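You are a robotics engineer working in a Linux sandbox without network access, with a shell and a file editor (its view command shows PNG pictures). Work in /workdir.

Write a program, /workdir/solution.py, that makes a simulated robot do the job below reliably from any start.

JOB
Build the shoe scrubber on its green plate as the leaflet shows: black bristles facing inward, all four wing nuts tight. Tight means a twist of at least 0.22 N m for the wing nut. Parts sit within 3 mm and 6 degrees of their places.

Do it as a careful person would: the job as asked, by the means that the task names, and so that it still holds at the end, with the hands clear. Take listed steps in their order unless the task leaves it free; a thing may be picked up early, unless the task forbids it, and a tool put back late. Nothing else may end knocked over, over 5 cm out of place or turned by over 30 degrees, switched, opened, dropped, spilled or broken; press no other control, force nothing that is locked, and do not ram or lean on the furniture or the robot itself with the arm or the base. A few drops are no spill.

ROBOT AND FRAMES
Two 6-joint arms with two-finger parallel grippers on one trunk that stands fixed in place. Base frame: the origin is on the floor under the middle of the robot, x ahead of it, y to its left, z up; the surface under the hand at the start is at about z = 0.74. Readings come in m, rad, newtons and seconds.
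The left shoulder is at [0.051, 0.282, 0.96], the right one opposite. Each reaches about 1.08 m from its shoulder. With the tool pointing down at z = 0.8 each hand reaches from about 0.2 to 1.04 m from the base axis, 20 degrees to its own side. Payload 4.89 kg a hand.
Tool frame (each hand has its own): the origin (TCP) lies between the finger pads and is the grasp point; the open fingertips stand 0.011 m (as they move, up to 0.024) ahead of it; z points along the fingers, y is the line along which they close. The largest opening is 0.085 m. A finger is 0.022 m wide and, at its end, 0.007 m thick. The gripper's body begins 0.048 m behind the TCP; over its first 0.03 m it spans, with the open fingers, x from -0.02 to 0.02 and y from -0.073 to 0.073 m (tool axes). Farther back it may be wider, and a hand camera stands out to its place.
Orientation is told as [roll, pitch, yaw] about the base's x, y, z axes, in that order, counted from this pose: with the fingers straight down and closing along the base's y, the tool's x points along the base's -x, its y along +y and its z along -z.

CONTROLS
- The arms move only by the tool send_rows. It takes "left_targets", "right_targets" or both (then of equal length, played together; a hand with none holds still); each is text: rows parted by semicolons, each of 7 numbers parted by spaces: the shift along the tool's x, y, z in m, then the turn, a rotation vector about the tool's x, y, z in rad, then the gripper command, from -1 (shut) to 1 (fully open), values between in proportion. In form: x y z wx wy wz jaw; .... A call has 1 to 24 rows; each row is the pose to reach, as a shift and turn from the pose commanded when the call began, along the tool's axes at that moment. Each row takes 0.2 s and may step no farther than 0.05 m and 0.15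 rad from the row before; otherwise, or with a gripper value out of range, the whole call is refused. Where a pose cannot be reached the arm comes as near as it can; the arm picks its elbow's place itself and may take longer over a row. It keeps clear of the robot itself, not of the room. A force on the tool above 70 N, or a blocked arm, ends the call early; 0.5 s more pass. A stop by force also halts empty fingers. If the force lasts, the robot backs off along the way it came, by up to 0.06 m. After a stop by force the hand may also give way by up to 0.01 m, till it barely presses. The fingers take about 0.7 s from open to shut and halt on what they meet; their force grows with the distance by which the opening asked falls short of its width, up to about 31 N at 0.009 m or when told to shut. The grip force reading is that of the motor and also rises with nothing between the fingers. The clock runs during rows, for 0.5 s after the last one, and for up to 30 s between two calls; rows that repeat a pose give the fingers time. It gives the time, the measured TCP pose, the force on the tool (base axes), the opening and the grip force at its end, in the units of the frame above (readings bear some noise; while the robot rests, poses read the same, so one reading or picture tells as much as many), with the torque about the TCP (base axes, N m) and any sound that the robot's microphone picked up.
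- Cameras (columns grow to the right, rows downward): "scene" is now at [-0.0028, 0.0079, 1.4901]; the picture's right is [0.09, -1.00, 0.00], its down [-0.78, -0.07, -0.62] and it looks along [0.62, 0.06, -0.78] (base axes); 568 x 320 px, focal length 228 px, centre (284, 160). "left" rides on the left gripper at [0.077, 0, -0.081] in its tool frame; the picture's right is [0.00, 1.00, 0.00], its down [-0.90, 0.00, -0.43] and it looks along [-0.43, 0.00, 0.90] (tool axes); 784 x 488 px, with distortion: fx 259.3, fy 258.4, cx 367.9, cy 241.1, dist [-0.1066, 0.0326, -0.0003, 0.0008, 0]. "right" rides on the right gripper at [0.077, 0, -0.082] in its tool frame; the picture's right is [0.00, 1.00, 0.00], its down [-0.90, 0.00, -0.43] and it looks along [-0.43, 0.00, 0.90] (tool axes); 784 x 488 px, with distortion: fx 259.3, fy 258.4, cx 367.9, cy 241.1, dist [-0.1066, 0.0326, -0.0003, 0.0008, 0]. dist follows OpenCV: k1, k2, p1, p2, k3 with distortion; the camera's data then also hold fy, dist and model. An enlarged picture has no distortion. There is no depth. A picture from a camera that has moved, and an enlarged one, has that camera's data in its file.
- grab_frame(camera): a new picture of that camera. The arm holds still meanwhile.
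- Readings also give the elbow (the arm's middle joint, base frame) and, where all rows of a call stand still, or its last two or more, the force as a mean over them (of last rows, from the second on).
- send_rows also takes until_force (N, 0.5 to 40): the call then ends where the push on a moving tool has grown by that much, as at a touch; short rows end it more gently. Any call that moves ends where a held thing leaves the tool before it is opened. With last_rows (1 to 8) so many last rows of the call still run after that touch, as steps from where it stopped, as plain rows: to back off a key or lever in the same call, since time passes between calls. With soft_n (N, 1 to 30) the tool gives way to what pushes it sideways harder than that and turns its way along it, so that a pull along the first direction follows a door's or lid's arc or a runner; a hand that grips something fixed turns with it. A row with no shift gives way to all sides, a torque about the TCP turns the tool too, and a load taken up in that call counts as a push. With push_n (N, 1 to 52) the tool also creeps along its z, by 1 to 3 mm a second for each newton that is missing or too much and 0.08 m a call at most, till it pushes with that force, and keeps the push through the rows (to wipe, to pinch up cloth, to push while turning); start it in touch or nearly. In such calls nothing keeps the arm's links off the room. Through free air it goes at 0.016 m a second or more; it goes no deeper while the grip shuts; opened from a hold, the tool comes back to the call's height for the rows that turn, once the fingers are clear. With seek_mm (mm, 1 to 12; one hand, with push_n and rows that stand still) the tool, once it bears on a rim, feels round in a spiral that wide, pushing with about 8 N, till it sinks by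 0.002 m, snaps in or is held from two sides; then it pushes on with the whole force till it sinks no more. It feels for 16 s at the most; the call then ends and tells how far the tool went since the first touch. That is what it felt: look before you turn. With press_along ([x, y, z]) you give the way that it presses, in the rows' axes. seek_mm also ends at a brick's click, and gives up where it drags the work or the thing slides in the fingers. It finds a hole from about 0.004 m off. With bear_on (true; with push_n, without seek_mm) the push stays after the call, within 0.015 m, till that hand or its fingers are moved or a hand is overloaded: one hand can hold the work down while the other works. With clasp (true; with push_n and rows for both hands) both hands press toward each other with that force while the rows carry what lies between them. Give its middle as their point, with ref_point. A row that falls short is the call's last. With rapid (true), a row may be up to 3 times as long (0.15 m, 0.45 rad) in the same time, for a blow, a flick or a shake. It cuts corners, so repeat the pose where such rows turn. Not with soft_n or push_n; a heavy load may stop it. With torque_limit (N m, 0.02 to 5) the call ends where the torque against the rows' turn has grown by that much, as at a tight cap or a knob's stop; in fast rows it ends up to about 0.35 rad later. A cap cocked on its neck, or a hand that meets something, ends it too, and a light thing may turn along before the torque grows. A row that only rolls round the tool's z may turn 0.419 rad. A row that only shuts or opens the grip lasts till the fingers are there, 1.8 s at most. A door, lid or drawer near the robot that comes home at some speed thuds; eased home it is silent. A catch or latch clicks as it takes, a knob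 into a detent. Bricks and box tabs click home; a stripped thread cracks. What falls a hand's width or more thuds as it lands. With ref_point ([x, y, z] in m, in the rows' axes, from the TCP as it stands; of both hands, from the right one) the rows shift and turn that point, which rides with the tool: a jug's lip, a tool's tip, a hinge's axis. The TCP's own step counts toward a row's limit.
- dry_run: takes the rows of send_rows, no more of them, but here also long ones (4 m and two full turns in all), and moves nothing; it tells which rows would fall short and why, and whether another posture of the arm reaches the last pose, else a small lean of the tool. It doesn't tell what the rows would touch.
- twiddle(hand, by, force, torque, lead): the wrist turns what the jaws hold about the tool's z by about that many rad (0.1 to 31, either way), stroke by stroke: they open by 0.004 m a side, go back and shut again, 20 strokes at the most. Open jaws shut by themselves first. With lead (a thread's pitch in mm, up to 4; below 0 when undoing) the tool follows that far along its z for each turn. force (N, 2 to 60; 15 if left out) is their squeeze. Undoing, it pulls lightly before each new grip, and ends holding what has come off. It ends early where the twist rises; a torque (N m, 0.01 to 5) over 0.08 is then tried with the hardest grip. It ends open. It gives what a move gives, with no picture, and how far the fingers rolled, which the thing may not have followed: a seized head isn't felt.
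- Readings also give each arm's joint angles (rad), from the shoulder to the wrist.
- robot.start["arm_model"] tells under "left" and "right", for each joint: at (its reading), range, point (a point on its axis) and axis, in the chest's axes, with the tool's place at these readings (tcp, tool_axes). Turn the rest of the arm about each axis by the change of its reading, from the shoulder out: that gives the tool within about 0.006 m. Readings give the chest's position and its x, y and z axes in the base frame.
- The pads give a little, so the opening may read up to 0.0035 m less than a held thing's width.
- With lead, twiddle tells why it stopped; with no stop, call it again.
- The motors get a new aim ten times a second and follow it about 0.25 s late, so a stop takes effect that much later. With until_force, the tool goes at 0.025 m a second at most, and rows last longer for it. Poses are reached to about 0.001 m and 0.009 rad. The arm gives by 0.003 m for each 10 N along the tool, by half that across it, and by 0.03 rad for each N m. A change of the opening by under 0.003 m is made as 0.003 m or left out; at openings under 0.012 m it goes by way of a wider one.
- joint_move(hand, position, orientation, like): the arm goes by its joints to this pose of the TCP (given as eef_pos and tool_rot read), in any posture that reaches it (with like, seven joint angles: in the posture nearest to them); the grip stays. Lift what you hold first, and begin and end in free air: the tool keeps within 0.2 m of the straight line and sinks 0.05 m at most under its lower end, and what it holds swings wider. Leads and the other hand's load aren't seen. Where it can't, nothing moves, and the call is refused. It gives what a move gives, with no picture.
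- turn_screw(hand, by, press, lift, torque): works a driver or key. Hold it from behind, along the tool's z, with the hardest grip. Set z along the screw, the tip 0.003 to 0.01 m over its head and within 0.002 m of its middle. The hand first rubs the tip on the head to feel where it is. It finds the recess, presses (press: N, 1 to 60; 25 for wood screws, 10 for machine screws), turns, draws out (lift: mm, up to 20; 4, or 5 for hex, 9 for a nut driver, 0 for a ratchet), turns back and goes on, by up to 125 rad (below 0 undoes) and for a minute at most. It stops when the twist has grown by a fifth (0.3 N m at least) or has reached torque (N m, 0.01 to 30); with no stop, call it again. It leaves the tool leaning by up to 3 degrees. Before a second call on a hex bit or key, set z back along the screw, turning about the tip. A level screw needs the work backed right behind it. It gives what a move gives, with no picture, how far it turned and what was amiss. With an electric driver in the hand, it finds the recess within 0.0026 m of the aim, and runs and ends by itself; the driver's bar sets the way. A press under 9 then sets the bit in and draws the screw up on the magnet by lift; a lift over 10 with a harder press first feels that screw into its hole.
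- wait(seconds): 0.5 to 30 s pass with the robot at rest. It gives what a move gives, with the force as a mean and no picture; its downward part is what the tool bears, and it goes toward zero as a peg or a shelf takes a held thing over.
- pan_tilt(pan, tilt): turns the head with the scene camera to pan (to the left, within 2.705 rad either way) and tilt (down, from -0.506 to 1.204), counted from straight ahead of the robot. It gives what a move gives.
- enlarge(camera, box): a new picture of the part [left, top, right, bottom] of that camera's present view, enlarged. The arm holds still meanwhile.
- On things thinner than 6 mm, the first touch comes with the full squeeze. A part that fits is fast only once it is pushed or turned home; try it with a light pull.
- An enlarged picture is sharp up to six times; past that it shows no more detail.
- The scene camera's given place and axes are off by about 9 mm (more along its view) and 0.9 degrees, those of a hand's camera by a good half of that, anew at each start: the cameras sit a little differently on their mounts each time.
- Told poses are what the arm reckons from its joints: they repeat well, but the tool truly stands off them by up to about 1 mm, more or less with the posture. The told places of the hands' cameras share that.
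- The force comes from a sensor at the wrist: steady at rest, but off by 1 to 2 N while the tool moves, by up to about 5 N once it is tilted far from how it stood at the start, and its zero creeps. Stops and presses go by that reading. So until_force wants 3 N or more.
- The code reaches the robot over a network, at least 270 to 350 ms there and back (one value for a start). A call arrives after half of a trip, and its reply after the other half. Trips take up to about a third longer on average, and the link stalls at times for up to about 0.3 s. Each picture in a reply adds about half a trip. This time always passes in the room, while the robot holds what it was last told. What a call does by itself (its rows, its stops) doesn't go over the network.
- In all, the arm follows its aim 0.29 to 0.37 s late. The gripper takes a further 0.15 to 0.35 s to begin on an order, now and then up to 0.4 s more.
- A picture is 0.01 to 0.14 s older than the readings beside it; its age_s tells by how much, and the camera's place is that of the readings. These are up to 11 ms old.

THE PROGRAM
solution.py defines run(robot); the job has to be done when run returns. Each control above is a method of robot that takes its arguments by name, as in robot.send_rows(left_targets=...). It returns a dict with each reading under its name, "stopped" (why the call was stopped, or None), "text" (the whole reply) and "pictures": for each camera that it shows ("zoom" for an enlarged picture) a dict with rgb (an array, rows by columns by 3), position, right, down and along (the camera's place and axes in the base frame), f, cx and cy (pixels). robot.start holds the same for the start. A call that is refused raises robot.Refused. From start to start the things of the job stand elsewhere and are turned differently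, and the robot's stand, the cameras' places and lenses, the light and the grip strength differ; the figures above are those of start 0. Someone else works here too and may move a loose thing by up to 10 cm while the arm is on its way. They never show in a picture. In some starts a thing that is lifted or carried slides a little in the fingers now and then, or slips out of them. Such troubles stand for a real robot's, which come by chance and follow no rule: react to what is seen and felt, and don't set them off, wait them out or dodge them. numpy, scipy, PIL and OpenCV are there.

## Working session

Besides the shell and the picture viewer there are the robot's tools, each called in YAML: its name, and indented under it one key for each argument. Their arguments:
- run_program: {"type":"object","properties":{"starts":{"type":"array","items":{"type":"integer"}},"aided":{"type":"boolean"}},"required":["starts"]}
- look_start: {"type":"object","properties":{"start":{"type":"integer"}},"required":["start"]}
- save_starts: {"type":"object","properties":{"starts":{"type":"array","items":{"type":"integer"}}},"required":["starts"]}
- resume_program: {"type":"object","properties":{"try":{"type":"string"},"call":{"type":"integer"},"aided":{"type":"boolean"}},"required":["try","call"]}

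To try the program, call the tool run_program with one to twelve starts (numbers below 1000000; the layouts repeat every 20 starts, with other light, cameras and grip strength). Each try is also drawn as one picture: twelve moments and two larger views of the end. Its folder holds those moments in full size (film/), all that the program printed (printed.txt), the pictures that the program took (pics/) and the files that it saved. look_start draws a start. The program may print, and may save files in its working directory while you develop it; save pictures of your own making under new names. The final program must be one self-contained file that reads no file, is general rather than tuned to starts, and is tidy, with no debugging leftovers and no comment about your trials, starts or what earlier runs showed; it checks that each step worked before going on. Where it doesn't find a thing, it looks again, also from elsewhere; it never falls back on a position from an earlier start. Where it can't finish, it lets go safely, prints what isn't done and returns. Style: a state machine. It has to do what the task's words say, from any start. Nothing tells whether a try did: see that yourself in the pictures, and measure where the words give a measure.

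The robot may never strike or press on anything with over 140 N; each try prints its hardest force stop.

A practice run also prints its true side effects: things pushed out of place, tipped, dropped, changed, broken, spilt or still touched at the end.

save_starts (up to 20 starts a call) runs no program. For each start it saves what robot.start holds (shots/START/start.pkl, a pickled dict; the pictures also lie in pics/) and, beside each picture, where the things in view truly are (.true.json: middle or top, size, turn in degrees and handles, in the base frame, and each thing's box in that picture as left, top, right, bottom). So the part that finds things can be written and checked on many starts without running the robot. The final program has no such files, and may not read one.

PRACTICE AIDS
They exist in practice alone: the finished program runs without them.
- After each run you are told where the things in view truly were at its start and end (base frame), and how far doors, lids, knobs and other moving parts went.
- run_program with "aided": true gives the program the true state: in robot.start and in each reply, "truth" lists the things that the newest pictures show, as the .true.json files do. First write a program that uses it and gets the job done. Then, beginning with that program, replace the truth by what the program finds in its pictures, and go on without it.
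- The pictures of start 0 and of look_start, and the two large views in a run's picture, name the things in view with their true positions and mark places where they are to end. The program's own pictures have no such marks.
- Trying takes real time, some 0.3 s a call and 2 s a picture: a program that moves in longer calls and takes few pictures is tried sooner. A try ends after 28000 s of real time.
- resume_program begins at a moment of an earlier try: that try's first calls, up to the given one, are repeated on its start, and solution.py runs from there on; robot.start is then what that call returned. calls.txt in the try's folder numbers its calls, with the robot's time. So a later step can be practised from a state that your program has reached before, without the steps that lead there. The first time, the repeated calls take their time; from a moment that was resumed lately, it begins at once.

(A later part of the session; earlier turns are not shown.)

```bash
cd /workdir; grep -v "jaws\|#" runs/017_start2/log.txt | cut -c1-260
```

```text
   start off [0.0, 0.0, 0.0] spin 0.13 F [0.1, -0.4, 1.1] T [-0.02, 0.02, -0.06] w 16.0 t 0.0 stopped in row 10 (right hand): the force on the tool change
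   nut {'name': 'wing nut', 'centre': [0.603, -0.021, 0.84], 'size': [0.039, 0.016, 0.022], 'yaw': 19.0, 'tilt': 0, 'foot_top_z': [0.829, 0.851]} [([0.691, 0.067, 0.789], 3.0)]
   turned off [-0.5, -1.3, -0.6] spin 1.56 F [-3.6, -6.1, 4.0] T [-0.22, 0.16, 0.02] w 16.0 t 865.7 
   regripped off [-1.2, 0.4, -2.0] spin -1.57 F [-5.7, -3.6, 1.9] T [-0.05, 0.26, -0.06] w 16.0 t 872.3 
   nut {'name': 'wing nut', 'centre': [0.603, -0.021, 0.84], 'size': [0.039, 0.016, 0.022], 'yaw': -63.0, 'tilt': 0, 'foot_top_z': [0.829, 0.851]} [([0.691, 0.067, 0.789], 3.0)]
   turned off [-0.6, -1.0, -2.9] spin 1.57 F [-3.5, -6.4, 3.2] T [-0.2, 0.3, 0.01] w 16.0 t 876.5 
   regripped off [-1.3, 0.6, -4.4] spin -1.57 F [-5.3, -2.6, 0.8] T [-0.11, 0.16, -0.08] w 16.0 t 882.8 
   turned off [-0.4, -1.2, -5.0] spin 1.57 F [-4.4, -6.5, 4.0] T [-0.21, 0.09, -0.02] w 16.0 t 887.8 
   regripped off [-1.2, 0.8, -6.5] spin -1.57 F [-5.3, -3.1, 0.2] T [-0.04, 0.22, -0.05] w 16.0 t 894.0 
   turned off [-0.4, -1.2, -7.0] spin 1.57 F [-3.7, -8.7, 4.0] T [-0.24, 0.15, -0.06] w 16.0 t 898.4 
   regripped off [-1.3, 1.0, -8.4] spin -1.57 F [-5.6, -3.1, 0.5] T [-0.05, 0.15, -0.05] w 16.0 t 904.6 
   turned off [-0.2, -1.1, -9.3] spin 1.57 F [-4.1, -9.2, 3.9] T [-0.21, 0.16, 0.01] w 16.0 t 908.3 
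   regripped off [-1.5, 1.3, -9.6] spin -1.57 F [-5.0, -3.2, 1.1] T [-0.07, 0.29, -0.05] w 16.0 t 915.0 
   nut {'name': 'wing nut', 'centre': [0.603, -0.021, 0.837], 'size': [0.039, 0.016, 0.022], 'yaw': -61.0, 'tilt': 0, 'foot_top_z': [0.827, 0.848]} [([0.691, 0.067, 0.789], 3.0)]
   turned off [-0.2, -1.4, -10.4] spin 1.57 F [-3.9, -8.8, 3.6] T [-0.23, 0.12, 0.01] w 16.0 t 919.9 
   regripped off [-1.4, 1.4, -9.2] spin -1.57 F [-6.2, -3.7, 1.4] T [-0.02, 0.19, -0.07] w 16.0 t 926.4 
   turned off [0.0, -1.7, -10.0] spin 1.57 F [-4.1, -11.8, 4.4] T [-0.22, 0.15, 0.02] w 15.7 t 930.0 
   regripped off [-1.5, 1.3, -9.5] spin -1.57 F [-6.0, -3.9, 0.4] T [-0.01, 0.26, -0.08] w 15.7 t 936.5 
   turned off [-0.2, -1.7, -10.4] spin 1.57 F [-4.9, -12.3, 4.4] T [-0.15, 0.12, 0.03] w 15.7 t 940.1 
   regripped off [-1.5, 1.6, -9.6] spin -1.57 F [-6.2, -3.6, 0.7] T [-0.05, 0.19, -0.09] w 15.7 t 946.5 
   turned off [0.7, -3.1, -10.2] spin 1.57 F [-1.9, -16.3, 4.4] T [-0.48, 0.17, 0.02] w 14.8 t 951.4 
   regripped off [-2.0, 2.5, -9.5] spin -1.56 F [-6.3, -3.8, 0.8] T [-0.07, 0.23, -0.04] w 14.8 t 958.0 
   nut {'name': 'wing nut', 'centre': [0.603, -0.021, 0.835], 'size': [0.039, 0.016, 0.022], 'yaw': -45.0, 'tilt': 0, 'foot_top_z': [0.824, 0.846]} [([0.691, 0.067, 0.789], 3.0)]
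   turned off [0.3, -2.5, -9.7] spin 1.57 F [-2.1, -16.7, 4.6] T [-0.4, 0.19, 0.03] w 14.8 t 962.5 
   regripped off [-1.9, 2.7, -9.3] spin -1.57 F [-5.0, -3.8, 1.8] T [0.04, 0.27, -0.06] w 14.8 t 968.9 
   turned off [0.2, -2.8, -9.9] spin 1.57 F [-2.2, -16.5, 4.2] T [-0.41, 0.15, 0.01] w 14.8 t 974.2 
   regripped off [-2.2, 3.3, -9.2] spin -1.57 F [-6.8, -3.7, 0.4] T [-0.06, 0.24, -0.06] w 14.8 t 980.7 
   turned off [0.5, -3.0, -9.9] spin 1.56 F [-0.3, -19.9, 4.2] T [-0.29, 0.18, 0.02] w 14.8 t 986.0 
   nut {'name': 'wing nut', 'centre': [0.603, -0.021, 0.833], 'size': [0.039, 0.016, 0.022], 'yaw': 135.0, 'tilt': 0, 'foot_top_z': [0.822, 0.844]} [([0.691, 0.067, 0.789], 3.0)]
   more off [0.3, -3.1, -9.9] spin 1.61 F [-2.9, -19.5, 4.9] T [-0.38, 0.13, 0.02] w 14.8 t 987.9 
   more off [0.2, -3.1, -9.9] spin 1.66 F [-2.8, -19.3, 5.0] T [-0.4, 0.13, 0.03] w 14.8 t 989.4 
   more off [0.0, -3.1, -9.9] spin 1.71 F [-2.6, -19.8, 5.1] T [-0.34, 0.15, 0.02] w 14.8 t 990.8 
   more off [0.1, -3.3, -9.7] spin 1.76 F [-3.3, -19.5, 5.0] T [-0.35, 0.08, 0.03] w 14.8 t 992.2 
   more off [-0.1, -3.3, -9.8] spin 1.82 F [-4.9, -19.4, 5.7] T [-0.39, 0.33, 0.02] w 14.8 t 993.6 
   more off [-0.2, -3.3, -9.8] spin 1.86 F [-5.6, -19.7, 5.5] T [-0.39, 0.17, 0.02] w 14.8 t 995.1 
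   more off [-0.4, -3.2, -9.8] spin 1.91 F [-5.1, -19.9, 6.1] T [-0.33, 0.32, 0.01] w 14.8 t 996.5 
   more off [-0.8, -3.1, -9.9] spin 1.96 F [-5.7, -19.5, 6.1] T [-0.39, 0.25, 0.01] w 14.8 t 997.8 
   more off [-1.0, -3.0, -9.9] spin 2.01 F [-5.2, -18.9, 5.5] T [-0.42, 0.35, 0.0] w 14.8 t 999.3 
   more off [-1.2, -3.0, -9.9] spin 2.06 F [-4.9, -19.7, 5.8] T [-0.32, 0.35, 0.01] w 14.8 t 1000.7 
   more off [-1.2, -2.9, -10.0] spin 2.12 F [-8.1, -20.6, 6.3] T [-0.3, 0.35, 0.0] w 14.8 t 1002.1 
   more off [-1.3, -3.1, -9.9] spin 2.17 F [-8.0, -20.6, 6.3] T [-0.3, 0.39, 0.01] w 14.8 t 1003.5 
   more off [-1.5, -3.0, -9.9] spin 2.21 F [-8.3, -20.2, 6.2] T [-0.33, 0.32, 0.01] w 14.8 t 1005.0 
   more off [-1.6, -3.0, -9.9] spin 2.26 F [-8.2, -20.0, 6.2] T [-0.36, 0.32, 0.0] w 14.8 t 1006.5 
   nut {'name': 'wing nut', 'centre': [0.603, -0.021, 0.833], 'size': [0.039, 0.016, 0.022], 'yaw': 96.0, 'tilt': 0, 'foot_top_z': [0.822, 0.844]} [([0.691, 0.067, 0.789], 3.0)]
   open off [-1.4, -2.0, -9.8] spin 2.27 F [0.8, 0.0, 0.5] T [-0.03, 0.1, -0.06] w 50.1 t 1009.1 
  feel from [0.4, -0.2, -0.4, -1.8, 1.2, 1.8] to [0.3, -0.2, -0.3, -2.8, 1.2, 2.8] False [-0.3, -0.6, -0.3]
  feel from [0.0, 0.0, 30.0, 0.0, 0.0, -0.0] to [-0.2, -0.1, 0.2, 1.0, 0.0, 0.0] False [0.7, -0.2, 0.1]
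  feel from [-0.1, -0.0, 0.1, 0.6, 0.0, 0.0] to [-0.2, -0.1, 0.2, 0.6, 0.0, 0.0] False [0.8, -0.4, 0.0]
  plate share 0.81 moved [1.7] [-0.2, 0.5, 0.0] at [691.0, 66.0, 788.0] tilt 0 err [0.3, -0.9, -1.2] true tilt 0
  room {'right': -554.0, 'left': 662.0, 'front': 338.0, 'back': 1118.0, 'foot': 914.0, 'leaflet': [-138.0, 314.0]}
    plate q 0.00 at [691.0, 66.0, 788.0] tilt 0 err [0.3, -0.9, -1.2] true tilt 0
    tray q 0.00 at [742.0, 329.0, 750.0] tilt 0
    tray q 0.00 at [742.0, -221.0, 750.0] tilt 0
    red brush q 0.87 at [691.0, 66.0, 770.0] tilt 0 err [1.3, -0.9, 0.0] true tilt 0
    red brush q 0.80 at [641.0, 63.0, 770.0] tilt 0 err [0.3, -0.5, -0.0] true tilt 0
    red brush q 0.87 at [741.0, 69.0, 770.0] tilt 0 err [0.2, -0.2, 0.0] true tilt 0
    scraper bar q 0.81 at [696.0, -17.0, 775.0] tilt 0 err [0.6, -0.7, -0.0] true tilt 0
    scraper bar q 0.88 at [687.0, 149.0, 775.0] tilt 0 err [0.9, -1.0, 0.0] true tilt 0
    sleeve q 0.94 at [603.0, -22.0, 777.0] tilt 0 err [-0.2, -0.7, -0.0] true tilt 0
    sleeve q 0.96 at [594.0, 144.0, 777.0] tilt 0 err [-0.0, -0.9, -0.0] true tilt 0
    sleeve q 0.96 at [789.0, -12.0, 777.0] tilt 0 err [185.5, 9.2, 0.0] true tilt 0
    sleeve q 0.93 at [780.0, 154.0, 777.0] tilt 0 err [185.7, 8.9, 0.0] true tilt 0
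    side brush q 0.84 at [612.0, 62.0, 807.0] tilt 0 err [-0.1, -1.1, -0.0] true tilt 1
    side brush q 0.91 at [771.0, 70.0, 807.0] tilt 0 err [0.6, -0.7, 0.0] true tilt 1
    wing nut q 0.80 at [555.0, -129.0, 747.0] tilt 90 err [1.0, -0.5, -0.9] true tilt 90
    wing nut q 0.72 at [554.0, -316.0, 747.0] tilt 90 err [-0.5, -0.4, -1.0] true tilt 90
  plan wing nut [555.0, -129.0, 747.0] price 37.7 right spare tool z [0.14, -0.56, -0.82] lean 0
  plan wing nut [554.0, -316.0, 747.0] price 32.4 right spare tool z [0.34, -0.63, -0.7] lean 0
  feel from [0.8, 0.8, -32.0, 2.0, 2.0, 3.0] to [0.5, 0.9, -0.4, 2.0, 2.0, 3.0] False [0.7, -0.1, 0.8]
  feel from [0.0, 0.5, -32.4, -2.0, -3.0, 1.0] to [-0.1, 0.2, -0.2, -4.0, -3.0, 2.0] False [0.9, -0.1, 0.6]
  examine wing nut q 0.99 moved 1.3 at [554.0, -316.0, 748.0] tilt 90 err [-0.0, 0.1, -0.1] true tilt 90
  plan wing nut [554.0, -316.0, 748.0] price 29.7 right spare tool z [0.4, -0.58, -0.71] lean 0
  feel from [-44.1, -0.3, -43.7, -3.5, 0.4, -1.4] to [-0.1, 0.0, 0.1, -4.5, 0.4, -1.4] False [2.4, 0.8, 1.3]
  settle wing nut q 0.91 moved [-0.6, 0.4, 0.1] at [553.0, -316.0, 748.0] tilt 90 err [-0.6, 0.4, -0.0] true tilt 90
  feel from [-35.9, 0.4, -34.8, 1.9, 2.4, 2.6] to [-0.2, 0.4, -0.4, 1.6, 2.4, 3.3] False [2.4, 1.0, 1.2]
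  feel from [10.6, 0.1, 10.5, 2.3, -1.5, -0.1] to [0.2, -0.2, 0.4, 2.3, -1.5, -0.1] False [2.6, 0.9, 0.4]
  held True share 0.91 off [0.0, -0.7, -0.8, 1.9, 23.9, 2.1] w 38.9 at [462.0, -14.0, 874.0] tilt 1 err [-0.2, -0.7, 2.1] true tilt 1
  feel from [86.7, 0.7, -90.4, 6.0, 4.6, -4.3] to [9.9, 0.1, -10.1, 0.2, 1.5, -1.4] True [2.0, 1.6, 1.6]
  plan wing nut [461.0, -14.0, 753.0] price 3.3 left  tool z [-0.0, -0.0, -1.0] lean 0
  feel from [-0.6, 0.6, -27.2, 2.0, 5.0, -4.0] to [-1.2, 1.2, 0.2, 2.0, 4.0, -4.0] False [-0.8, 0.6, -0.6]
  feel from [-0.7, 0.2, -27.7, 2.0, -4.0, 4.0] to [-0.0, -0.1, 0.1, -0.0, -1.0, -4.0] False [-0.7, 0.2, 0.0]
  examine wing nut q 0.88 moved 1.2 at [461.0, -14.0, 752.0] tilt 0 err [-0.9, -1.0, 0.7] true tilt 0
  plan wing nut [461.0, -14.0, 752.0] price 3.5 left  tool z [0.0, -0.0, -1.0] lean 0
  feel from [-0.3, 0.1, -55.8, -2.0, -2.0, 3.2] to [-0.3, 0.3, 0.2, -2.0, -2.0, 3.2] False [-1.4, 0.1, 0.1]
  settle wing nut q 0.93 moved [-0.4, 0.4, 0.0] at [461.0, -14.0, 752.0] tilt 0 err [-1.3, -0.6, 0.7] true tilt 0
  feel from [-0.8, 0.1, -49.7, -2.0, -2.0, 7.3] to [-0.1, -0.2, -0.3, -2.0, -2.0, -1.7] False [-1.5, -0.5, 0.1]
  feel from [-0.1, -0.1, 14.9, 1.7, 2.3, -0.6] to [0.2, 0.2, 0.7, 1.7, 3.3, -2.6] False [-1.8, 0.6, -0.8]
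  held True share 0.99 off [0.1, -0.7, -0.3, 4.4, 3.3, -5.8] w 16.0 at [593.0, 144.0, 874.0] tilt 0 err [-1.1, 0.8, 1.1] true tilt 0
  plate share 0.80 moved [-1.6] [-0.7, -0.1, 0.2] at [691.0, 66.0, 788.0] tilt 0 err [-0.5, -0.9, -1.0] true tilt 0
  plate share 0.94 moved [0.0] [-0.1, 0.0, -0.0] at [690.0, 66.0, 788.0] tilt 0 err [-0.6, -0.9, -1.0] true tilt 0
  feel from [0.4, 0.1, -44.9, -2.6, 3.3, -1.5] to [0.9, 0.2, -12.5, 2.4, -5.7, -3.6] True [-0.9, 0.5, 0.1]
   start off [0.0, 0.0, 0.0] spin 1.01 F [-0.9, 0.5, 0.1] T [-0.07, -0.1, 0.02] w 16.0 t 1172.2 stopped in row 9 (left hand): the force on the tool changed 
   nut {'name': 'wing nut', 'centre': [0.594, 0.145, 0.84], 'size': [0.039, 0.016, 0.022], 'yaw': -72.0, 'tilt': 0, 'foot_top_z': [0.829, 0.851]} [([0.691, 0.067, 0.789], 3.0)]
   turned off [0.2, -0.1, -0.1] spin 1.57 F [-2.1, 3.3, 4.4] T [0.06, -0.11, 0.06] w 16.0 t 1174.3 
   regripped off [-0.3, -1.0, -1.8] spin -1.57 F [-1.7, 0.3, -0.4] T [-0.04, -0.15, -0.01] w 16.0 t 1180.8 
   nut {'name': 'wing nut', 'centre': [0.594, 0.145, 0.84], 'size': [0.039, 0.016, 0.022], 'yaw': -103.0, 'tilt': 0, 'foot_top_z': [0.829, 0.851]} [([0.691, 0.067, 0.789], 3.0)]
   turned off [0.1, 0.2, -2.5] spin 1.57 F [-1.8, 2.9, 3.8] T [-0.01, -0.04, 0.04] w 16.0 t 1184.9 
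   regripped off [-0.5, -0.8, -4.2] spin -1.57 F [-1.2, 0.9, -0.2] T [-0.1, -0.05, 0.0] w 16.0 t 1191.4 
   turned off [0.2, 0.2, -4.9] spin 1.57 F [-2.0, 3.3, 2.3] T [-0.08, -0.07, 0.04] w 16.0 t 1195.2 
   regripped off [-0.1, 0.0, -4.9] spin -1.57 F [-0.4, 0.3, 0.2] T [-0.06, -0.07, -0.01] w 16.0 t 1201.1 
   turned off [-0.1, -0.6, -5.9] spin 1.57 F [-1.5, -3.0, 2.0] T [-0.16, -0.2, 0.04] w 16.0 t 1205.5 
   regripped off [-0.2, -0.5, -6.7] spin -1.57 F [-3.5, 0.7, -0.3] T [-0.02, -0.12, 0.01] w 16.0 t 1211.6 
   turned off [-0.2, 0.0, -7.4] spin 1.57 F [-2.0, 0.3, 1.1] T [-0.05, 0.04, 0.03] w 16.0 t 1215.2 
   regripped off [-0.1, -0.2, -7.9] spin -1.57 F [-3.0, 0.8, -0.3] T [-0.02, -0.05, -0.02] w 16.0 t 1221.0 
   nut {'name': 'wing nut', 'centre': [0.594, 0.145, 0.838], 'size': [0.039, 0.016, 0.022], 'yaw': -101.0, 'tilt': 0, 'foot_top_z': [0.827, 0.848]} [([0.691, 0.067, 0.789], 3.0)]
   turned off [-0.2, -0.7, -8.6] spin 1.57 F [-5.8, 1.2, 5.2] T [-0.09, -0.06, 0.04] w 16.0 t 1226.4 
   regripped off [0.1, 0.1, -10.5] spin -1.57 F [-3.6, 1.0, -0.4] T [-0.02, -0.05, 0.02] w 16.0 t 1232.7 
   turned off [-0.3, -0.8, -11.0] spin 1.57 F [-4.3, -1.6, 4.3] T [-0.14, 0.12, 0.03] w 16.0 t 1236.3 
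   regripped off [0.2, 0.2, -10.2] spin -1.57 F [-3.6, 0.6, -0.6] T [0.0, -0.1, -0.01] w 16.0 t 1242.5 
   turned off [-0.2, -0.9, -11.0] spin 1.57 F [-6.1, -2.3, 4.1] T [-0.05, -0.08, 0.04] w 16.0 t 1246.5 
   regripped off [-0.2, 0.0, -11.1] spin -1.57 F [-3.7, 0.8, -0.5] T [0.05, -0.06, -0.02] w 16.0 t 1253.0 
   turned off [-0.2, -0.9, -11.9] spin 1.56 F [-4.6, -1.6, 5.0] T [-0.12, 0.14, 0.03] w 16.0 t 1256.6 
   regripped off [0.3, 0.2, -10.6] spin -1.57 F [-2.4, 0.5, -0.5] T [0.0, 0.04, -0.02] w 16.0 t 1263.1 
   nut {'name': 'wing nut', 'centre': [0.594, 0.145, 0.835], 'size': [0.039, 0.016, 0.022], 'yaw': -97.0, 'tilt': 0, 'foot_top_z': [0.824, 0.846]} [([0.691, 0.067, 0.789], 3.0)]
   turned off [-0.2, -1.0, -11.3] spin 1.57 F [-6.4, -1.6, 4.3] T [-0.07, -0.02, 0.03] w 15.7 t 1267.5 
   regripped off [0.3, 0.5, -10.7] spin -1.57 F [-3.3, 0.8, -1.0] T [-0.01, -0.06, -0.03] w 15.7 t 1274.0 
   turned off [-0.3, -1.3, -11.4] spin 1.57 F [-5.5, -5.0, 4.1] T [-0.06, 0.07, 0.03] w 14.8 t 1277.7 
   regripped off [0.2, 0.5, -11.0] spin -1.57 F [-2.7, 0.0, -0.4] T [0.05, -0.06, -0.01] w 14.8 t 1284.1 
   turned off [-0.2, -0.8, -11.5] spin 1.57 F [-5.8, -4.1, 3.6] T [-0.28, 0.17, 0.03] w 14.8 t 1287.7 
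   regripped off [0.2, 0.3, -10.7] spin -1.57 F [-3.6, 1.1, -0.2] T [-0.07, -0.11, 0.03] w 14.8 t 1294.3 
   turned off [-0.1, -0.9, -11.3] spin 1.54 F [-1.6, -0.2, -0.3] T [0.01, -0.07, -0.14] w 14.8 t 1298.2 stopped in row 13 (left hand): the torque grew by the amount
   nut {'name': 'wing nut', 'centre': [0.594, 0.145, 0.833], 'size': [0.039, 0.016, 0.022], 'yaw': -80.0, 'tilt': 0, 'foot_top_z': [0.822, 0.844]} [([0.691, 0.067, 0.789], 3.0)]
   more off [-0.1, -0.8, -11.3] spin 1.58 F [0.6, 0.4, -0.1] T [-0.1, -0.1, 0.24] w 14.8 t 1300.2 
   more off [-0.1, -0.8, -11.3] spin 1.63 F [-0.4, -0.2, -0.2] T [0.03, -0.15, 0.25] w 14.8 t 1301.6 
   more off [-0.1, -0.7, -11.3] spin 1.68 F [-2.1, -0.2, -0.1] T [-0.07, -0.28, 0.29] w 14.8 t 1303.0 
   more off [0.0, -0.6, -11.3] spin 1.72 F [-1.0, 0.2, 0.4] T [-0.14, -0.07, 0.32] w 14.8 t 1304.5 
   more off [0.0, -0.6, -11.3] spin 1.77 F [-1.1, -0.3, -0.3] T [0.03, -0.16, 0.3] w 14.8 t 1305.9 
   more off [0.0, -0.6, -11.3] spin 1.82 F [0.2, -0.3, 0.0] T [0.07, -0.08, 0.4] w 15.1 t 1307.4 
   more off [0.0, -0.6, -11.3] spin 1.87 F [-0.9, 0.6, 0.2] T [-0.32, -0.11, 0.39] w 15.1 t 1308.8 
   more off [0.0, -0.5, -11.3] spin 1.92 F [0.6, -1.5, -0.3] T [0.2, -0.11, 0.41] w 15.1 t 1310.2 
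   more off [-0.1, -0.5, -11.3] spin 1.97 F [0.1, -1.4, -0.4] T [0.33, -0.06, 0.4] w 15.1 t 1311.6 
   more off [-0.1, -0.5, -11.3] spin 2.02 F [-0.1, -1.1, -0.1] T [-0.08, -0.13, 0.45] w 15.1 t 1313.0 
   more off [-0.1, -0.5, -11.3] spin 2.07 F [-0.4, -0.2, -0.7] T [0.17, 0.06, 0.54] w 15.1 t 1314.4 
   nut {'name': 'wing nut', 'centre': [0.594, 0.145, 0.833], 'size': [0.039, 0.016, 0.022], 'yaw': -106.0, 'tilt': 0, 'foot_top_z': [0.822, 0.843]} [([0.691, 0.067, 0.789], 3.0)]
   open off [-0.1, -0.4, -11.3] spin 2.09 F [-0.1, -0.2, -1.0] T [-0.01, -0.04, -0.01] w 50.1 t 1316.7 
   nut {'name': 'wing nut', 'centre': [0.594, 0.145, 0.833], 'size': [0.039, 0.016, 0.022], 'yaw': -106.0, 'tilt': 0, 'foot_top_z': [0.822, 0.843]} [([0.691, 0.067, 0.789], 3.0)]
```

```bash
cd /workdir/runs; for s in 0 1 2 5 7 12; do echo "== $s"; awk '/^insert/{p=1} /^(verify|recover|tighten)/{p=0} p' 015_start$s/log.txt | grep "held\|feel\|TROUBLE\|^insert" | sed -e 's/ at \[.*\] tilt [0-9]* err/ err/' -e 's/feel from \[[^]]*\] to/   ->/' -e 's/true tilt/tt/' -e 's/\.0,/,/g' -e 's/True share//' -e 's/^insert.*/-/' | cut -c1-110 | tr '\n' '~' | sed -e 's/-~//g' -e 's/~ *->/ ->/g' | tr '~' '\n' | sed -e 's/-> \[\([^,]*\),\([^,]*\),\([^,]*\),[^]]*\] \([TF]\)[a-z]* \[[^]]*\]/->\3\4/g' | cut -c1-170; done
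```

```text
== 0
  held  0.84 off [-0.2, -0.4, 0.3, 1.8, -7.3, -7.4] w 32.0 err [0.3, -0.4, 1.9] tt 0 -> -5.4T
    #87 l {} pos [666.6, 383, 894.6] F [-0.2, -0.3, 0.2] T [0.04, -0.01, 0.0] w 0.0 row 4 (left hand): the hel
  TROUBLE stopped in row 4 (left hand): the held thing left the tool; the commanded pose is now the measured o
  held  0.90 off [-0.4, -0.5, -0.1, 0.2, -5.3, -5.9] w 32.0 err [-0.6, -0.4, 1.7] tt 1
  TROUBLE the red brush does not go home
  held  0.88 off [0.8, -0.3, 0.6, -1.9, 7.2, -6.9] w 32.0 err [0.3, 0, -0.1] tt 1
  TROUBLE the red brush does not go home
  held  0.89 off [0.5, -0.4, 1, -3.3, 17.4, -2.2] w 32.0 err [0.3, -0.7, 0.0] tt 1 -> -4.7T
== 1
  held  0.90 off [-0, 0, 0.5, 6.7, 6.9, -4.7] w 32.0 err [-0.9, -0.1, 0.3] tt 0 -> -4T
  held  0.89 off [0.2, -0.3, 1, 2.9, 4.8, -13.9] w 32.0 err [-0.7, -0.1, 0.7] tt 1 -> -3.7T
  held  0.89 off [-1.3, -0.1, 0.5, 6, -0.8, -8.4] w 32.0 err [-0.3, -0.7, 0.5] tt 0 -> -4.5T
  held  0.96 off [-0.5, -0.1, -3.1, -4.3, -15.2, -4.7] w 4.0 err [-0.2, 0.1, 3.1] tt 0
  TROUBLE the scraper bar does not go home
  held  0.95 off [0.3, -0.4, -3, -2.3, -8.1, -4.3] w 4.0 err [-0.6, -0.8, 2.9] tt 1
  TROUBLE the scraper bar does not go home
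  held  0.97 off [-0.2, -0.1, -2.7, -3.9, 2.9, -3.6] w 4.0 err [-0.4, -0.2, 2.4] tt 1
  TROUBLE the scraper bar does not go home
== 2
  held  0.93 off [-1.2, -0.1, -2.1, 1, -29.3, -3.0] w 31.9 err [0.2, -0.2, 1.7] tt 0 -> -7.2T -> -0.9F
  held  0.94 off [-0.7, 0.2, -1.2, 9.2, -36.9, -1.4] w 31.9 err [-0.2, -0.4, 1.2] tt 1 -> -5.5T
  held  0.93 off [-0.2, -0.1, -1.2, 1.1, -13.6, 0.1] w 31.9 err [0.5, 0.1, 2.2] tt 1 -> -6.2T
  held  0.95 off [0.1, 0.1, -0.1, -1.3, -13.1, 1.3] w 31.9 err [-0, -1, 0.9] tt 0 -> -5.4T
  held  0.95 off [-0.6, -0.6, -0.9, -0.8, 3.2, 5.4] w 3.9 err [-0.5, -1.2, 0.5] tt 0 -> -66.1T -> -4.5T
  held  0.93 off [0.6, 0.6, -1.5, 3.1, 4.7, 12.2] w 3.9 err [0.1, -0.8, 0.5] tt 0 -> -64.3T -> -4.8T
  held  0.92 off [0.1, -0.7, -0.7, 1.9, -4.9, 0.1] w 17.6 err [-0.9, -0.8, 0.3] tt 0 -> -4.6T
  held  0.96 off [0.1, -0.8, 0.5, -1, -4.3, 0.0] w 17.9 err [-0.6, -0.8, 0.1] tt 1 -> -4.5T
  held  0.94 off [-0.5, -1, 0.1, -1.1, -3.7, 0.3] w 17.6 err [-0.1, -0.7, 0.3] tt 0 -> -4T
  held  0.98 off [0.1, -0.2, 0.6, 1.4, -3.5, 0.2] w 18.8 err [0.3, -1.1, -0.2] tt 180 -> -3.9T
  held  0.96 off [0.3, -1.5, 0.5, -18, 3.7, 3.6] w 53.2 err [0.4, -0.7, 0.0] tt 0 -> -3.9T
  held  0.98 off [2.1, 0.9, -0.5, 11.7, -0.1, 6.7] w 53.2 err [-0.4, -0.5, 0.3] tt 0 -> -4.3T
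  held  0.98 off [0, -0.2, -0.3, 4.8, 1.3, -3.6] w 16.0 err [-0.2, -1.1, 0.2] tt 0 -> -11.9T
== 5
  held  0.94 off [0.5, -0.3, 1, -5.7, 2.9, 3.1] w 31.9 err [-0.1, -0.7, 0.7] tt 0 -> -4.2T
  held  0.90 off [0.7, -0.5, -0.3, -3.1, 10.4, -1.3] w 31.9 err [-0.1, -0.2, 0.3] tt 0 -> -4.6T
  held  0.94 off [0.1, -0.1, 0.2, 1.4, -4.8, 1.4] w 31.9 err [-0.1, -0.8, 1.1] tt 1 -> -5.1T
  held  0.87 off [-0.3, 1.2, -1.2, -2.9, 9.8, 8.0] w 4.0 err [0.7, -1.5, 0.6] tt 0 -> -4.4T
  held  0.96 off [0.2, 0.9, 0.4, 3.4, 54.1, 0.6] w 4.0 err [-0, -0.5, -2.6] tt 0 -> -58.2T -> -53.2T -> -0.3F
  held  0.98 off [0.3, 1.1, -0.6, 2.6, -12.5, -1.1] w 4.0 err [0.4, -0.5, -0.6] tt 5 -> -66.2T -> -3.6F -> 1F
  held  0.96 off [0.4, 0.9, -2.1, 4.4, -1.3, -4.1] w 4.0 err [0.6, -0.1, 1.0] tt 1 -> -4.7T
  held  0.92 off [0.7, 0.6, -1, 2.5, -4.3, 0.1] w 17.7 err [-0.3, 0.2, 0.4] tt 0 -> -4.7T
  held  0.96 off [0.6, 0.4, 0.1, 4.4, 6.7, 0.0] w 18.8 err [0.2, 0.1, -0.8] tt 1 -> -3.6T
  held  0.97 off [0.1, 0.2, -0.4, 2.3, 4.4, 0.6] w 18.8 err [0.5, -0.9, -0.6] tt 0 -> -3.7T
  held  0.98 off [0.2, -0.1, 0.1, 3.4, -2.9, 0.6] w 18.8 err [0.2, -0.6, -0.6] tt 0 -> -3.7T
  held  0.92 off [-0.4, -0.2, -0.9, 2.8, -12, -5.5] w 53.2 err [0.7, -0.8, 0.7] tt 0 -> -26.5T -> -16.2T -> -0.4F
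  held  0.95 off [-0.1, -0.2, -1, 5.3, -72.2, 3.1] w 52.8 err [0.2, -0.4, 0.2] tt 3 -> -4.7T
  held  0.91 off [-0.1, -0.6, -0, -8.3, 2.8, 4.6] w 52.8 err [0.1, -1, -0.2] tt 0 -> -3.7T
  held  0.97 off [0.6, -0.1, 0.9, -0.9, 8, 4.5] w 16.0 err [0.3, -0.9, -0.8] tt 0 -> -10.7T
== 7
  held  0.83 off [0.5, 0.5, -0.5, -3.4, -1.6, 8.1] w 32.0 err [0.1, -0, 0.9] tt 1 -> -10.8T -> -0.6F
  held  0.78 off [0.7, 0.7, -0.6, -0.5, -0.4, 8.6] w 32.0 err [-0.4, 0.4, 0.6] tt 1 -> -10.9T -> -0.4F
  held  0.78 off [0.8, 0.9, -0.5, 1.6, -8.7, 6.7] w 32.0 err [0, 0.9, 0.8] tt 1 -> -5.8T
  held  0.79 off [0.2, 0.5, -0.1, -4.6, 5.3, 11.7] w 32.0 err [0.3, 0.4, 0.8] tt 1 -> -10.7T -> -0.1F
  held  0.85 off [0.6, 0.4, 1.3, 4.5, 16.6, 4.2] w 32.0 err [0.3, 0.6, -0.3] tt 1 -> -5.4T
  held  0.81 off [0.4, 0.5, -0.1, -4.4, -8.2, 6.8] w 32.0 err [-0.7, 0.4, 0.9] tt 0
  TROUBLE the red brush does not go home
  held  0.71 off [1, 0.7, 1.4, -5, 14.4, 11.4] w 32.0 err [0.2, 0.7, -0.4] tt 0 -> -4T
  held  0.91 off [0.2, 0.6, -2.5, -5, -18.2, 0.1] w 4.0 err [-0.2, 0.3, 2.6] tt 1 -> -6.4T
    #240 l {} pos [537.5, 2.9, 901.8] F [-0.4, 0.1, 0.4] T [0.01, -0.07, 0.0] w 0.0 row 8 (left hand): the hel
  TROUBLE stopped in row 8 (left hand): the held thing left the tool; the commanded pose is now the measured o
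  held  0.94 off [0.4, -0.1, -0.4, 3.3, 12.9, -3.1] w 4.0 err [-0.2, 0.8, -0.8] tt 0 -> -4.6T
  held  0.65 off [1.6, 0.2, -0.3, -2.2, 9.2, 0.1] w 18.0 err [-1.5, -0.3, 1.1] tt 1 -> -80T -> 0.2F
  held  0.74 off [1.7, 0.3, -1.1, -6, -1.4, 0.3] w 18.0 err [-1.7, 1.1, 1.9] tt 1 -> -80.6T -> -0.5F
  held  0.74 off [1.8, 0.4, -0.6, -11.8, -3.3, 0.5] w 18.0 err [-1.1, 0.8, 1.0] tt 1 -> -79.9T -> 0.1F
  TROUBLE the sleeve does not go home
== 12
  held  0.82 off [0, 0.2, 0.3, 3.3, 4.9, 1.8] w 32.0 err [-0.8, 0.2, 1.2] tt 0 -> -5T
  held  0.79 off [0.5, 0.1, 0.2, 2.3, -1.6, 0.5] w 32.0 err [-1.4, 0, 0.4] tt 0 -> -4.7T
  held  0.83 off [-0.3, 0.3, 0.7, 5.6, -4.3, -3.0] w 32.0 err [-1, 0.2, 0.6] tt 0 -> -4.4T
  held  0.95 off [0, -0.7, -1.9, -3.2, 31.3, -2.7] w 4.0 err [-1, -0.8, 4.4] tt 3 -> -8.1T -> -7.3T -> 0.3F
  held  0.94 off [-0.3, -0.4, -2.5, -3.8, -0.5, -2.0] w 4.0 err [-0.4, -1.1, 4.1] tt 0 -> -7.8T -> -7.7T -> 0.4F
  held  0.93 off [-0.4, -0.6, -2.8, -4.6, -30.6, -1.8] w 4.0 err [-1.2, -0.1, 5.2] tt 0
  TROUBLE the scraper bar does not go home
  held  0.94 off [0.2, -0.5, -2.2, -2.5, 4.5, -1.9] w 4.0 err [-0.3, 0.4, 0.8] tt 0 -> -5.6T
  held  0.95 off [0.1, -0.6, -1.1, -6.6, -2.6, -2.5] w 4.0 err [-0.4, 0.5, 0.9] tt 0 -> -4.3T
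  held  0.86 off [0.5, 0, -0.1, 1.6, 1, 0.2] w 18.7 err [-1.3, 0.7, 0.1] tt 0 -> -4T
  held  0.97 off [0.1, -0.1, -0.2, -1.2, -1.7, -0.1] w 17.6 err [-1.3, 0.4, -0.4] tt 0 -> -3.7T
  held  0.93 off [-0.3, -0.2, -2.6, -0.3, -6.3, -0.1] w 17.6 err [-0.9, 0.7, 1.5] tt 0 -> -79.8T -> 0.1F
  held  0.91 off [-0.4, -0.2, -2.1, -2, 2.7, -0.3] w 17.6 err [-0.9, 0.7, 0.4] tt 1 -> -4.9T
  held  0.96 off [-0.4, -0.4, -0, -1.4, 0.3, 0.2] w 18.7 err [-0.2, -0, -0.2] tt 0 -> -4T
  held  0.96 off [-0.1, 0.9, -1.5, 9.8, 2.7, 0.1] w 52.7 err [-0.3, -0.4, -0.0] tt 1 -> -4.6T
  held  0.96 off [0.9, -1, -0.4, -14.2, -1.5, -2.4] w 52.7 err [-1.3, 0.8, 0.1] tt 0 -> -4.9T
  held  0.93 off [0.5, -0.4, 0.7, 3.5, 1.2, -5.7] w 16.0 err [-0.2, 0.8, -0.4] tt 0 -> -17.5T -> -0.7F
  held  0.94 off [0.8, -0.1, 0.7, 3.9, 22.4, -5.1] w 16.0 err [-0.8, 0.3, 0.2] tt 1 -> -11.4T
```

```bash
cd /workdir/runs; ls 015_start7 | tail -32 | tr '\n' ' '; cat ../dev/mont.py; tail -32 015_start7/log.txt | cut -c1-200
```

```text
o_0313_plate.jpg o_0318_held.jpg o_0319_plate.jpg o_0320_plate.jpg pics printed.txt s_0031_survey.pkl s_0049_choose.pkl s_0062_insert.pkl s_0087_choose.pkl s_0099_insert.pkl s_0117_choose.pkl s_0129_insert.pkl s_0133_recover.pkl s_0135_survey.pkl s_0138_recover.pkl s_0141_survey.pkl s_0159_choose.pkl s_0172_insert.pkl s_0183_choose.pkl s_0195_insert.pkl s_0207_choose.pkl s_0226_choose.pkl s_0239_insert.pkl s_0240_recover.pkl s_0243_survey.pkl s_0262_choose.pkl s_0275_insert.pkl s_0287_choose.pkl s_0302_insert.pkl s_0323_recover.pkl solution.py import sys
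from PIL import Image, ImageDraw
def mont(files,cols=2,scale=1.0,out='/workdir/pics/a.png',rot=False):
    ims=[Image.open(f).convert('RGB') for f in files]
    if rot: ims=[m.rotate(180) for m in ims]
    w=int(max(m.width for m in ims)*scale); h=int(max(m.height for m in ims)*scale)
    W=Image.new('RGB',(w*cols,h*((len(ims)+cols-1)//cols)))
    for i,m in enumerate(ims):
        m=m.resize((int(m.width*scale),int(m.height*scale)),Image.LANCZOS)
        ImageDraw.Draw(m).text((3,3),files[i].split('/')[-1],fill=(255,255,0))
        W.paste(m,((i%cols)*w,(i//cols)*h))
    W.save(out)
if __name__=='__main__':
    mont(sys.argv[3:],int(sys.argv[1]),float(sys.argv[2]))
inspect #287 t=708 cpu=93
  feel from [-0.1, 0.5, -29.6, 0.0, 5.0, 0.0] to [-0.3, 0.1, -0.2, 0.0, 5.0, 0.0] False [0.7, -0.1, 0.9]
  feel from [-0.1, 0.2, -29.8, 0.0, -2.0, 3.0] to [-0.5, -0.2, 0.1, 0.0, -2.0, 4.0] False [0.7, 0.4, 1.0]
  examine sleeve q 0.96 moved 1.3 at [629.0, 435.0, 755.0] tilt 0 err [-0.2, 1.1, 0.5] true tilt 0
  plan sleeve [629.0, 435.0, 755.0] price 4.3 left  tool z [0.0, 0.0, -1.0] lean 0
pick #294 t=727 cpu=94
  jaws 85.2 85.3
  feel from [-0.0, -0.1, -45.6, 5.0, -2.0, -5.1] to [0.7, 0.3, 0.0, 5.0, -2.0, -5.1] False [0.7, -0.2, 1.0]
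  settle sleeve q 0.96 moved [0.1, 0.1, 0.0] at [629.0, 435.0, 756.0] tilt 0 err [-0.1, 1.1, 0.5] true tilt 0
  jaws 39.0 38.8
  feel from [0.7, 0.3, -50.1, 5.2, -1.1, -1.2] to [-0.2, 0.0, -0.3, -4.8, 6.0, -1.1] False [0.4, -0.1, 1.4]
  jaws 0 18.0
  feel from [-0.1, -0.0, 15.0, -1.7, 2.1, -0.4] to [0.1, 0.3, -0.0, -1.7, 2.1, -0.4] False [0.2, -0.3, 0.2]
carry #302 t=745 cpu=94
insert #302 t=745 cpu=94
  held True share 0.65 off [1.6, 0.2, -0.3, -2.2, 9.2, 0.1] w 18.0 at [706.0, 148.0, 879.0] tilt 1 err [-1.5, -0.3, 1.1] true tilt 1
  plate share 0.67 moved [-1.4] [0.1, 0.2, -0.1] at [797.0, 60.0, 788.0] tilt 0 err [-0.1, 0.6, -1.3] true tilt 0
  plate share 0.80 moved [-0.0] [-0.1, 0.0, -0.0] at [797.0, 60.0, 788.0] tilt 0 err [-0.2, 0.6, -1.3] true tilt 0
  feel from [-0.4, -0.6, -105.1, -0.2, -1.8, -1.7] to [-0.1, -0.5, -80.0, -0.2, 0.2, -1.7] True [0.4, -0.5, 0.9]
  feel from [0.2, 0.1, 25.1, -0.0, -0.0, 0.0] to [-0.1, -0.2, 0.2, -0.0, -2.0, 0.0] False [0.0, -0.2, -0.1]
  held True share 0.74 off [1.7, 0.3, -1.1, -6.0, -1.4, 0.3] w 18.0 at [709.0, 149.0, 879.0] tilt 1 err [-1.7, 1.1, 1.9] true tilt 1
  plate share 0.65 moved [-0.6] [0.2, 0.1, -0.2] at [797.0, 60.0, 788.0] tilt 0 err [0.1, 0.8, -1.4] true tilt 0
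  plate share 0.80 moved [0.0] [-0.2, 0.0, -0.0] at [797.0, 60.0, 788.0] tilt 0 err [-0.1, 0.8, -1.4] true tilt 0
  feel from [0.4, -0.5, -105.2, -2.0, -1.4, -2.0] to [0.6, -0.8, -80.6, -0.0, -1.4, -2.0] True [-0.3, -0.7, 0.8]
  feel from [-0.0, 0.1, 24.7, -0.0, 0.0, 0.0] to [-0.8, 0.4, -0.5, -2.0, 0.0, 0.0] False [0.3, -0.4, 0.4]
  held True share 0.74 off [1.8, 0.4, -0.6, -11.8, -3.3, 0.5] w 18.0 at [710.0, 149.0, 878.0] tilt 1 err [-1.1, 0.8, 1.0] true tilt 1
  plate share 0.69 moved [0.2] [0.0, -0.1, -0.1] at [797.0, 60.0, 788.0] tilt 0 err [-0.1, 0.7, -1.3] true tilt 0
  plate share 0.79 moved [-0.0] [-0.1, 0.0, -0.0] at [797.0, 60.0, 788.0] tilt 0 err [-0.2, 0.7, -1.3] true tilt 0
  feel from [-0.1, -1.0, -105.3, 2.1, 1.8, 7.3] to [0.5, -0.8, -79.9, 2.1, 3.8, 7.3] True [-0.4, -0.3, 0.3]
  feel from [-0.2, 0.4, 25.5, 0.0, -0.0, -0.0] to [-0.1, 0.0, 0.1, -0.0, -2.0, 0.0] False [0.4, -0.6, 0.3]
  TROUBLE the sleeve does not go home
recover #323 t=776 cpu=95
```

```bash
cd /workdir/runs; ls 015_start7/*held.jpg | tail -3; ls 015_start12/*held.jpg | tail -8; python ../dev/mont.py 2 1.0 $(ls 015_start7/*held.jpg | tail -3 | head -2) $(ls 015_start12/*held.jpg | tail -8 | head -2); grep -n "calibrate " 015_start7/log.txt 015_start12/log.txt 015_start2/log.txt| grep fix
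```

```text
015_start7/o_0304_held.jpg
015_start7/o_0311_held.jpg
015_start7/o_0318_held.jpg
015_start12/o_0338_held.jpg
015_start12/o_0345_held.jpg
015_start12/o_0370_held.jpg
015_start12/o_0395_held.jpg
015_start12/o_0419_held.jpg
015_start12/o_0445_held.jpg
015_start12/o_0467_held.jpg
015_start12/o_0474_held.jpg
015_start7/log.txt:3:  calibrate 6 fix [-5.8, -4.1, -1.2, -3.3, 5.4, 3.4] [796.7, 59.9, 740.9, 0.0, 0.0, 1621.2] misfit 0.3
015_start7/log.txt:5:  calibrate 6 fix [0.6, -5.2, 2.1, -0.8, 3.2, -4.1] [797.9, 57.7, 739.7, 0.0, 0.0, 1619.5] misfit 0.29
015_start12/log.txt:3:  calibrate 6 fix [-0.8, 0.2, -5.9, 3.4, 1.2, -4.8] [686.0, 51.2, 740.5, 0.0, 0.0, 1563.6] misfit 0.34
015_start12/log.txt:5:  calibrate 6 fix [0.8, -0.2, -2.4, -4.2, 5.7, -4.1] [686.5, 52.4, 739.8, 0.0, 0.0, 1562.6] misfit 0.31
015_start2/log.txt:3:  calibrate 6 fix [-7.5, 1.5, 1.0, -8.5, 4.0, 6.8] [691.0, 66.2, 741.1, 0.0, 0.0, 52.6] misfit 0.27
015_start2/log.txt:5:  calibrate 6 fix [5.5, -6.2, 6.0, -0.4, 3.6, 8.9] [692.4, 67.3, 740.0, 0.0, 0.0, 49.5] misfit 0.36
```

View /workdir/pics/a.png

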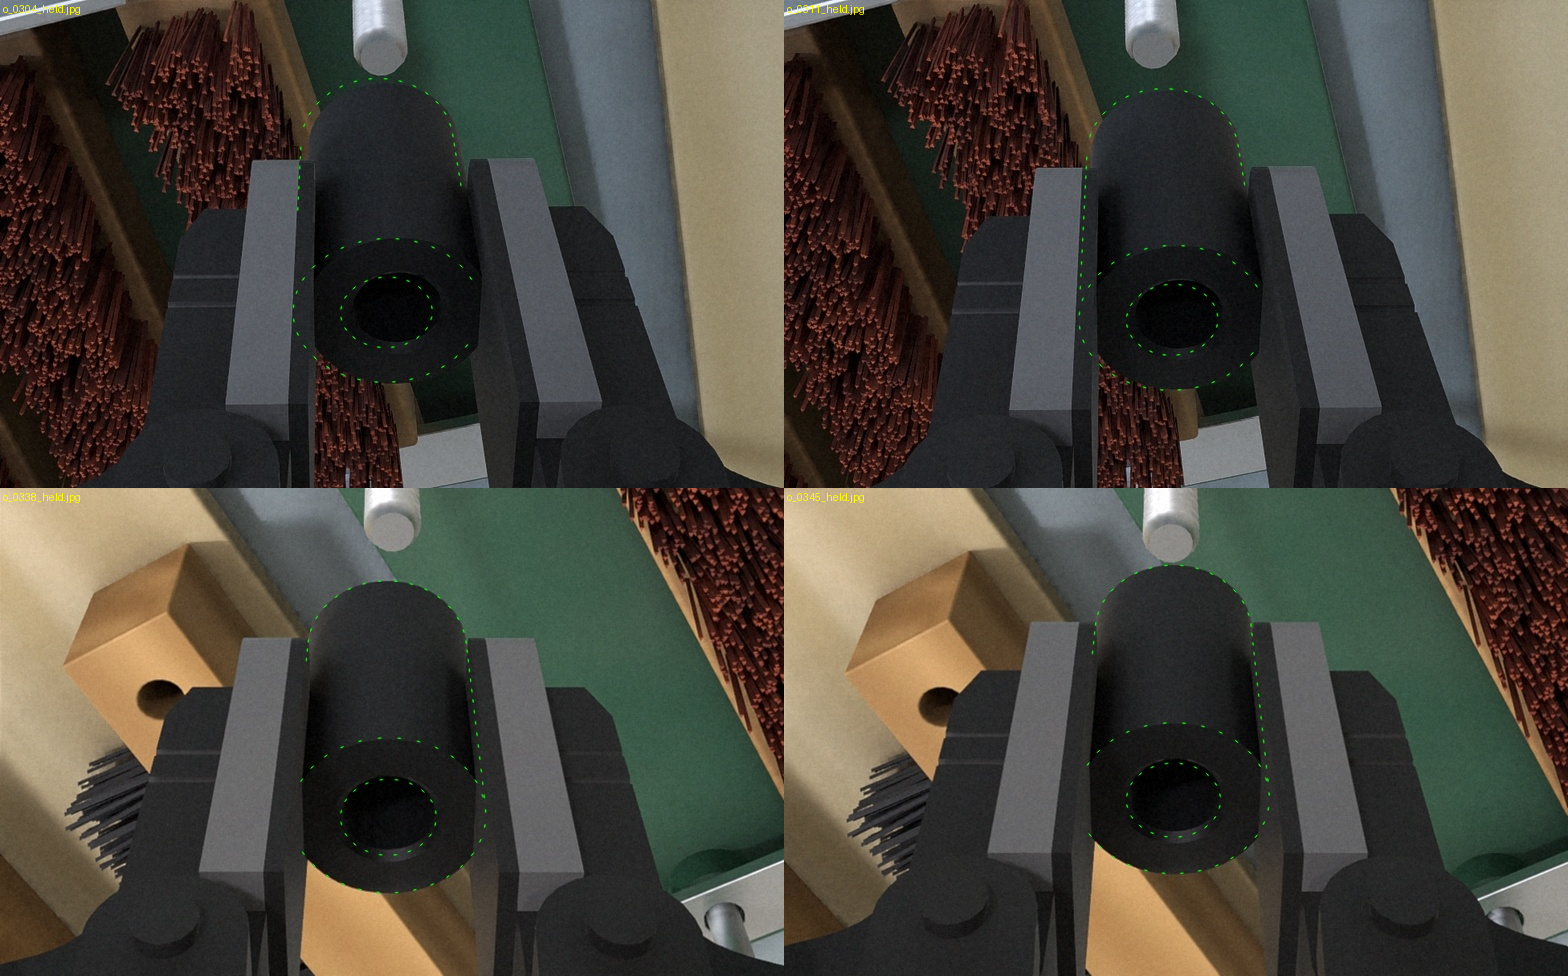

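```bash
cd /workdir; ls runs/015_start7/pics | sed -n '1,6p;60,66p'; cat runs/015_start7/pics/$(ls runs/015_start7/pics | grep 'zoom.json' | sed -n 40p) | head -c 900; echo; cat dev/data.py | head -50; sed -n 300,306p runs/015_start7/calls.txt
```

```text
000_left.json
000_left.png
000_right.json
000_right.png
000_scene.json
000_scene.png
084_zoom.png
085_zoom.json
085_zoom.png
086_zoom.json
086_zoom.png
092_zoom.json
092_zoom.png
{"position": [0.7204, 0.0384, 0.9776], "right": [-0.0425, 0.9991, -0.0045], "down": [0.9014, 0.0403, 0.4312], "along": [0.431, 0.0143, -0.9022], "f": 406.6, "cx": 317.9, "cy": 280.0, "age_s": 0.077}
import sys, json, pickle, glob, numpy as np, cv2
sys.path.insert(0,'/workdir/dev')
class FakeCam:
    def __init__(s,fix,name): s.fix=fix; s.name=name; s.bias=np.eye(4)
def truth(s):
    d={}
    for c in ('scene','left','right'):
        for t in json.load(open(f'/workdir/shots/{s%20}/pics/000_{c}.true.json'))['things']:
            d[(t['name'],tuple(t['centre']))]=t
    return list(d.values())
def load(s):
    f=sorted(glob.glob(f'/workdir/runs/*_start{s}/data.pkl'))[-1]
    return pickle.load(open(f,'rb'))
def mk(M,d,fix,opening=85):
    sh=M.Shot.__new__(M.Shot)
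    p=dict(rgb=d['rgb'],position=d['told'][:3,3],right=d['told'][:3,0],down=d['told'][:3,1],along=d['told'][:3,2],f=d['f'],cx=d['centre'][0]+.5,cy=d['centre'][1]+.5)
    sh=M.Shot(p,FakeCam(fix,d['cam']))
    if d['tool'] is not None: sh.screens=[(M.gripper_outline(opening),d['tool'])]
    return sh
def save(ims,cols,path='/workdir/pics/a.png',scale=1):
    ims=[np.uint8(np.clip(i,0,255)) for i in ims]
    ims=[np.dstack([i]*3) if i.ndim==2 else i for i in ims]
    h=max(i.shape[0] for i in ims); w=max(i.shape[1] for i in ims)
    rows=(len(ims)+cols-1)//cols
    out=np.zeros((rows*h,cols*w,3),np.uint8)
    for k,i in enumerate(ims): out[k//cols*h:k//cols*h+i.shape[0],k%cols*w:k%cols*w+i.shape[1]]=i
    if scale!=1: out=cv2.resize(out,None,fx=scale,fy=scale,interpolation=cv2.INTER_AREA if scale<1 else cv2.INTER_CUBIC)
    cv2.imwrite(path,out[...,::-1])
def module(*parts):
    import types
    M=types.ModuleType('M'); sys.modules['M']=M
    src=''.join(open(f'/workdir/dev/{p}.py').read() for p in parts)
    open('/tmp/M.py','w').write(src)
    exec(compile(src,'/tmp/M.py','exec'),M.__dict__); return M
KIND={'red bottom brush':'red brush','scraper bar':'scraper bar','black side brush':'side brush','spacer sleeve':'sleeve','wing nut':'wing nut','green scrubber plate':'plate'}
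def tpose(M,t):
    k=KIND[t['name']]; yaw=np.radians(t['yaw']+{'red brush':90,'side brush':-90}.get(k,0))
    return k, M.shift(t['centre'])@M.turn(yaw*M.Z)@M.shift(-M.SHAPES[k].middle)
def draw(M,shot,items,crop=None,zoom=3):
    im=np.uint8(shot.rgb)
    if crop is None: x0,y0,x1,y1=0,0,*shot.size
    else:
        px=shot.project(crop); x0,y0=np.maximum(px.min(0)-12,0).astype(int); x1,y1=np.minimum(px.max(0)+12,shot.size).astype(int)
    im=cv2.resize(im[y0:y1,x0:x1],None,fx=zoom,fy=zoom,interpolation=cv2.INTER_CUBIC)
    for shape,pose in items:
        p,n,w,_=M.outline(shape,pose,shot)
        for q,nn in zip((shot.project(p)-(x0,y0)+.5)*zoom-.5,n):
            t=np.array([nn[1],-nn[0]])*1.5
            cv2.line(im,tuple(np.int32((q-t)*16)),tuple(np.int32((q+t)*16)),(0,255,0),1,cv2.LINE_AA,4)
    return im
300 741.6 s send_rows
301 743.4 s send_rows
302 745.4 s send_rows
303 749.4 s send_rows
304 749.7 s enlarge
305 750.6 s enlarge
306 751.2 s enlarge
```

```bash
cd /workdir; grep -c "enlarge\|grab_frame" runs/015_start7/calls.txt; ls runs/015_start7/pics/*.png | wc -l; ls runs/015_start7/pics/*.png | sed -n '1,12p' | xargs -n1 basename | tr '\n' ' '; ls runs/015_start7/pics/*.png | tail -2;  grep "enlarge\|grab_frame" runs/015_start7/calls.txt | head -3
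```

```text
109
112
000_left.png 000_right.png 000_scene.png 005_scene.png 008_zoom.png 009_zoom.png 011_zoom.png 015_zoom.png 017_zoom.png 020_zoom.png 023_zoom.png 028_zoom.png runs/015_start7/pics/364_zoom.png
runs/015_start7/pics/365_zoom.png
4 7.8 s grab_frame
6 13.6 s enlarge
7 14.2 s enlarge
```

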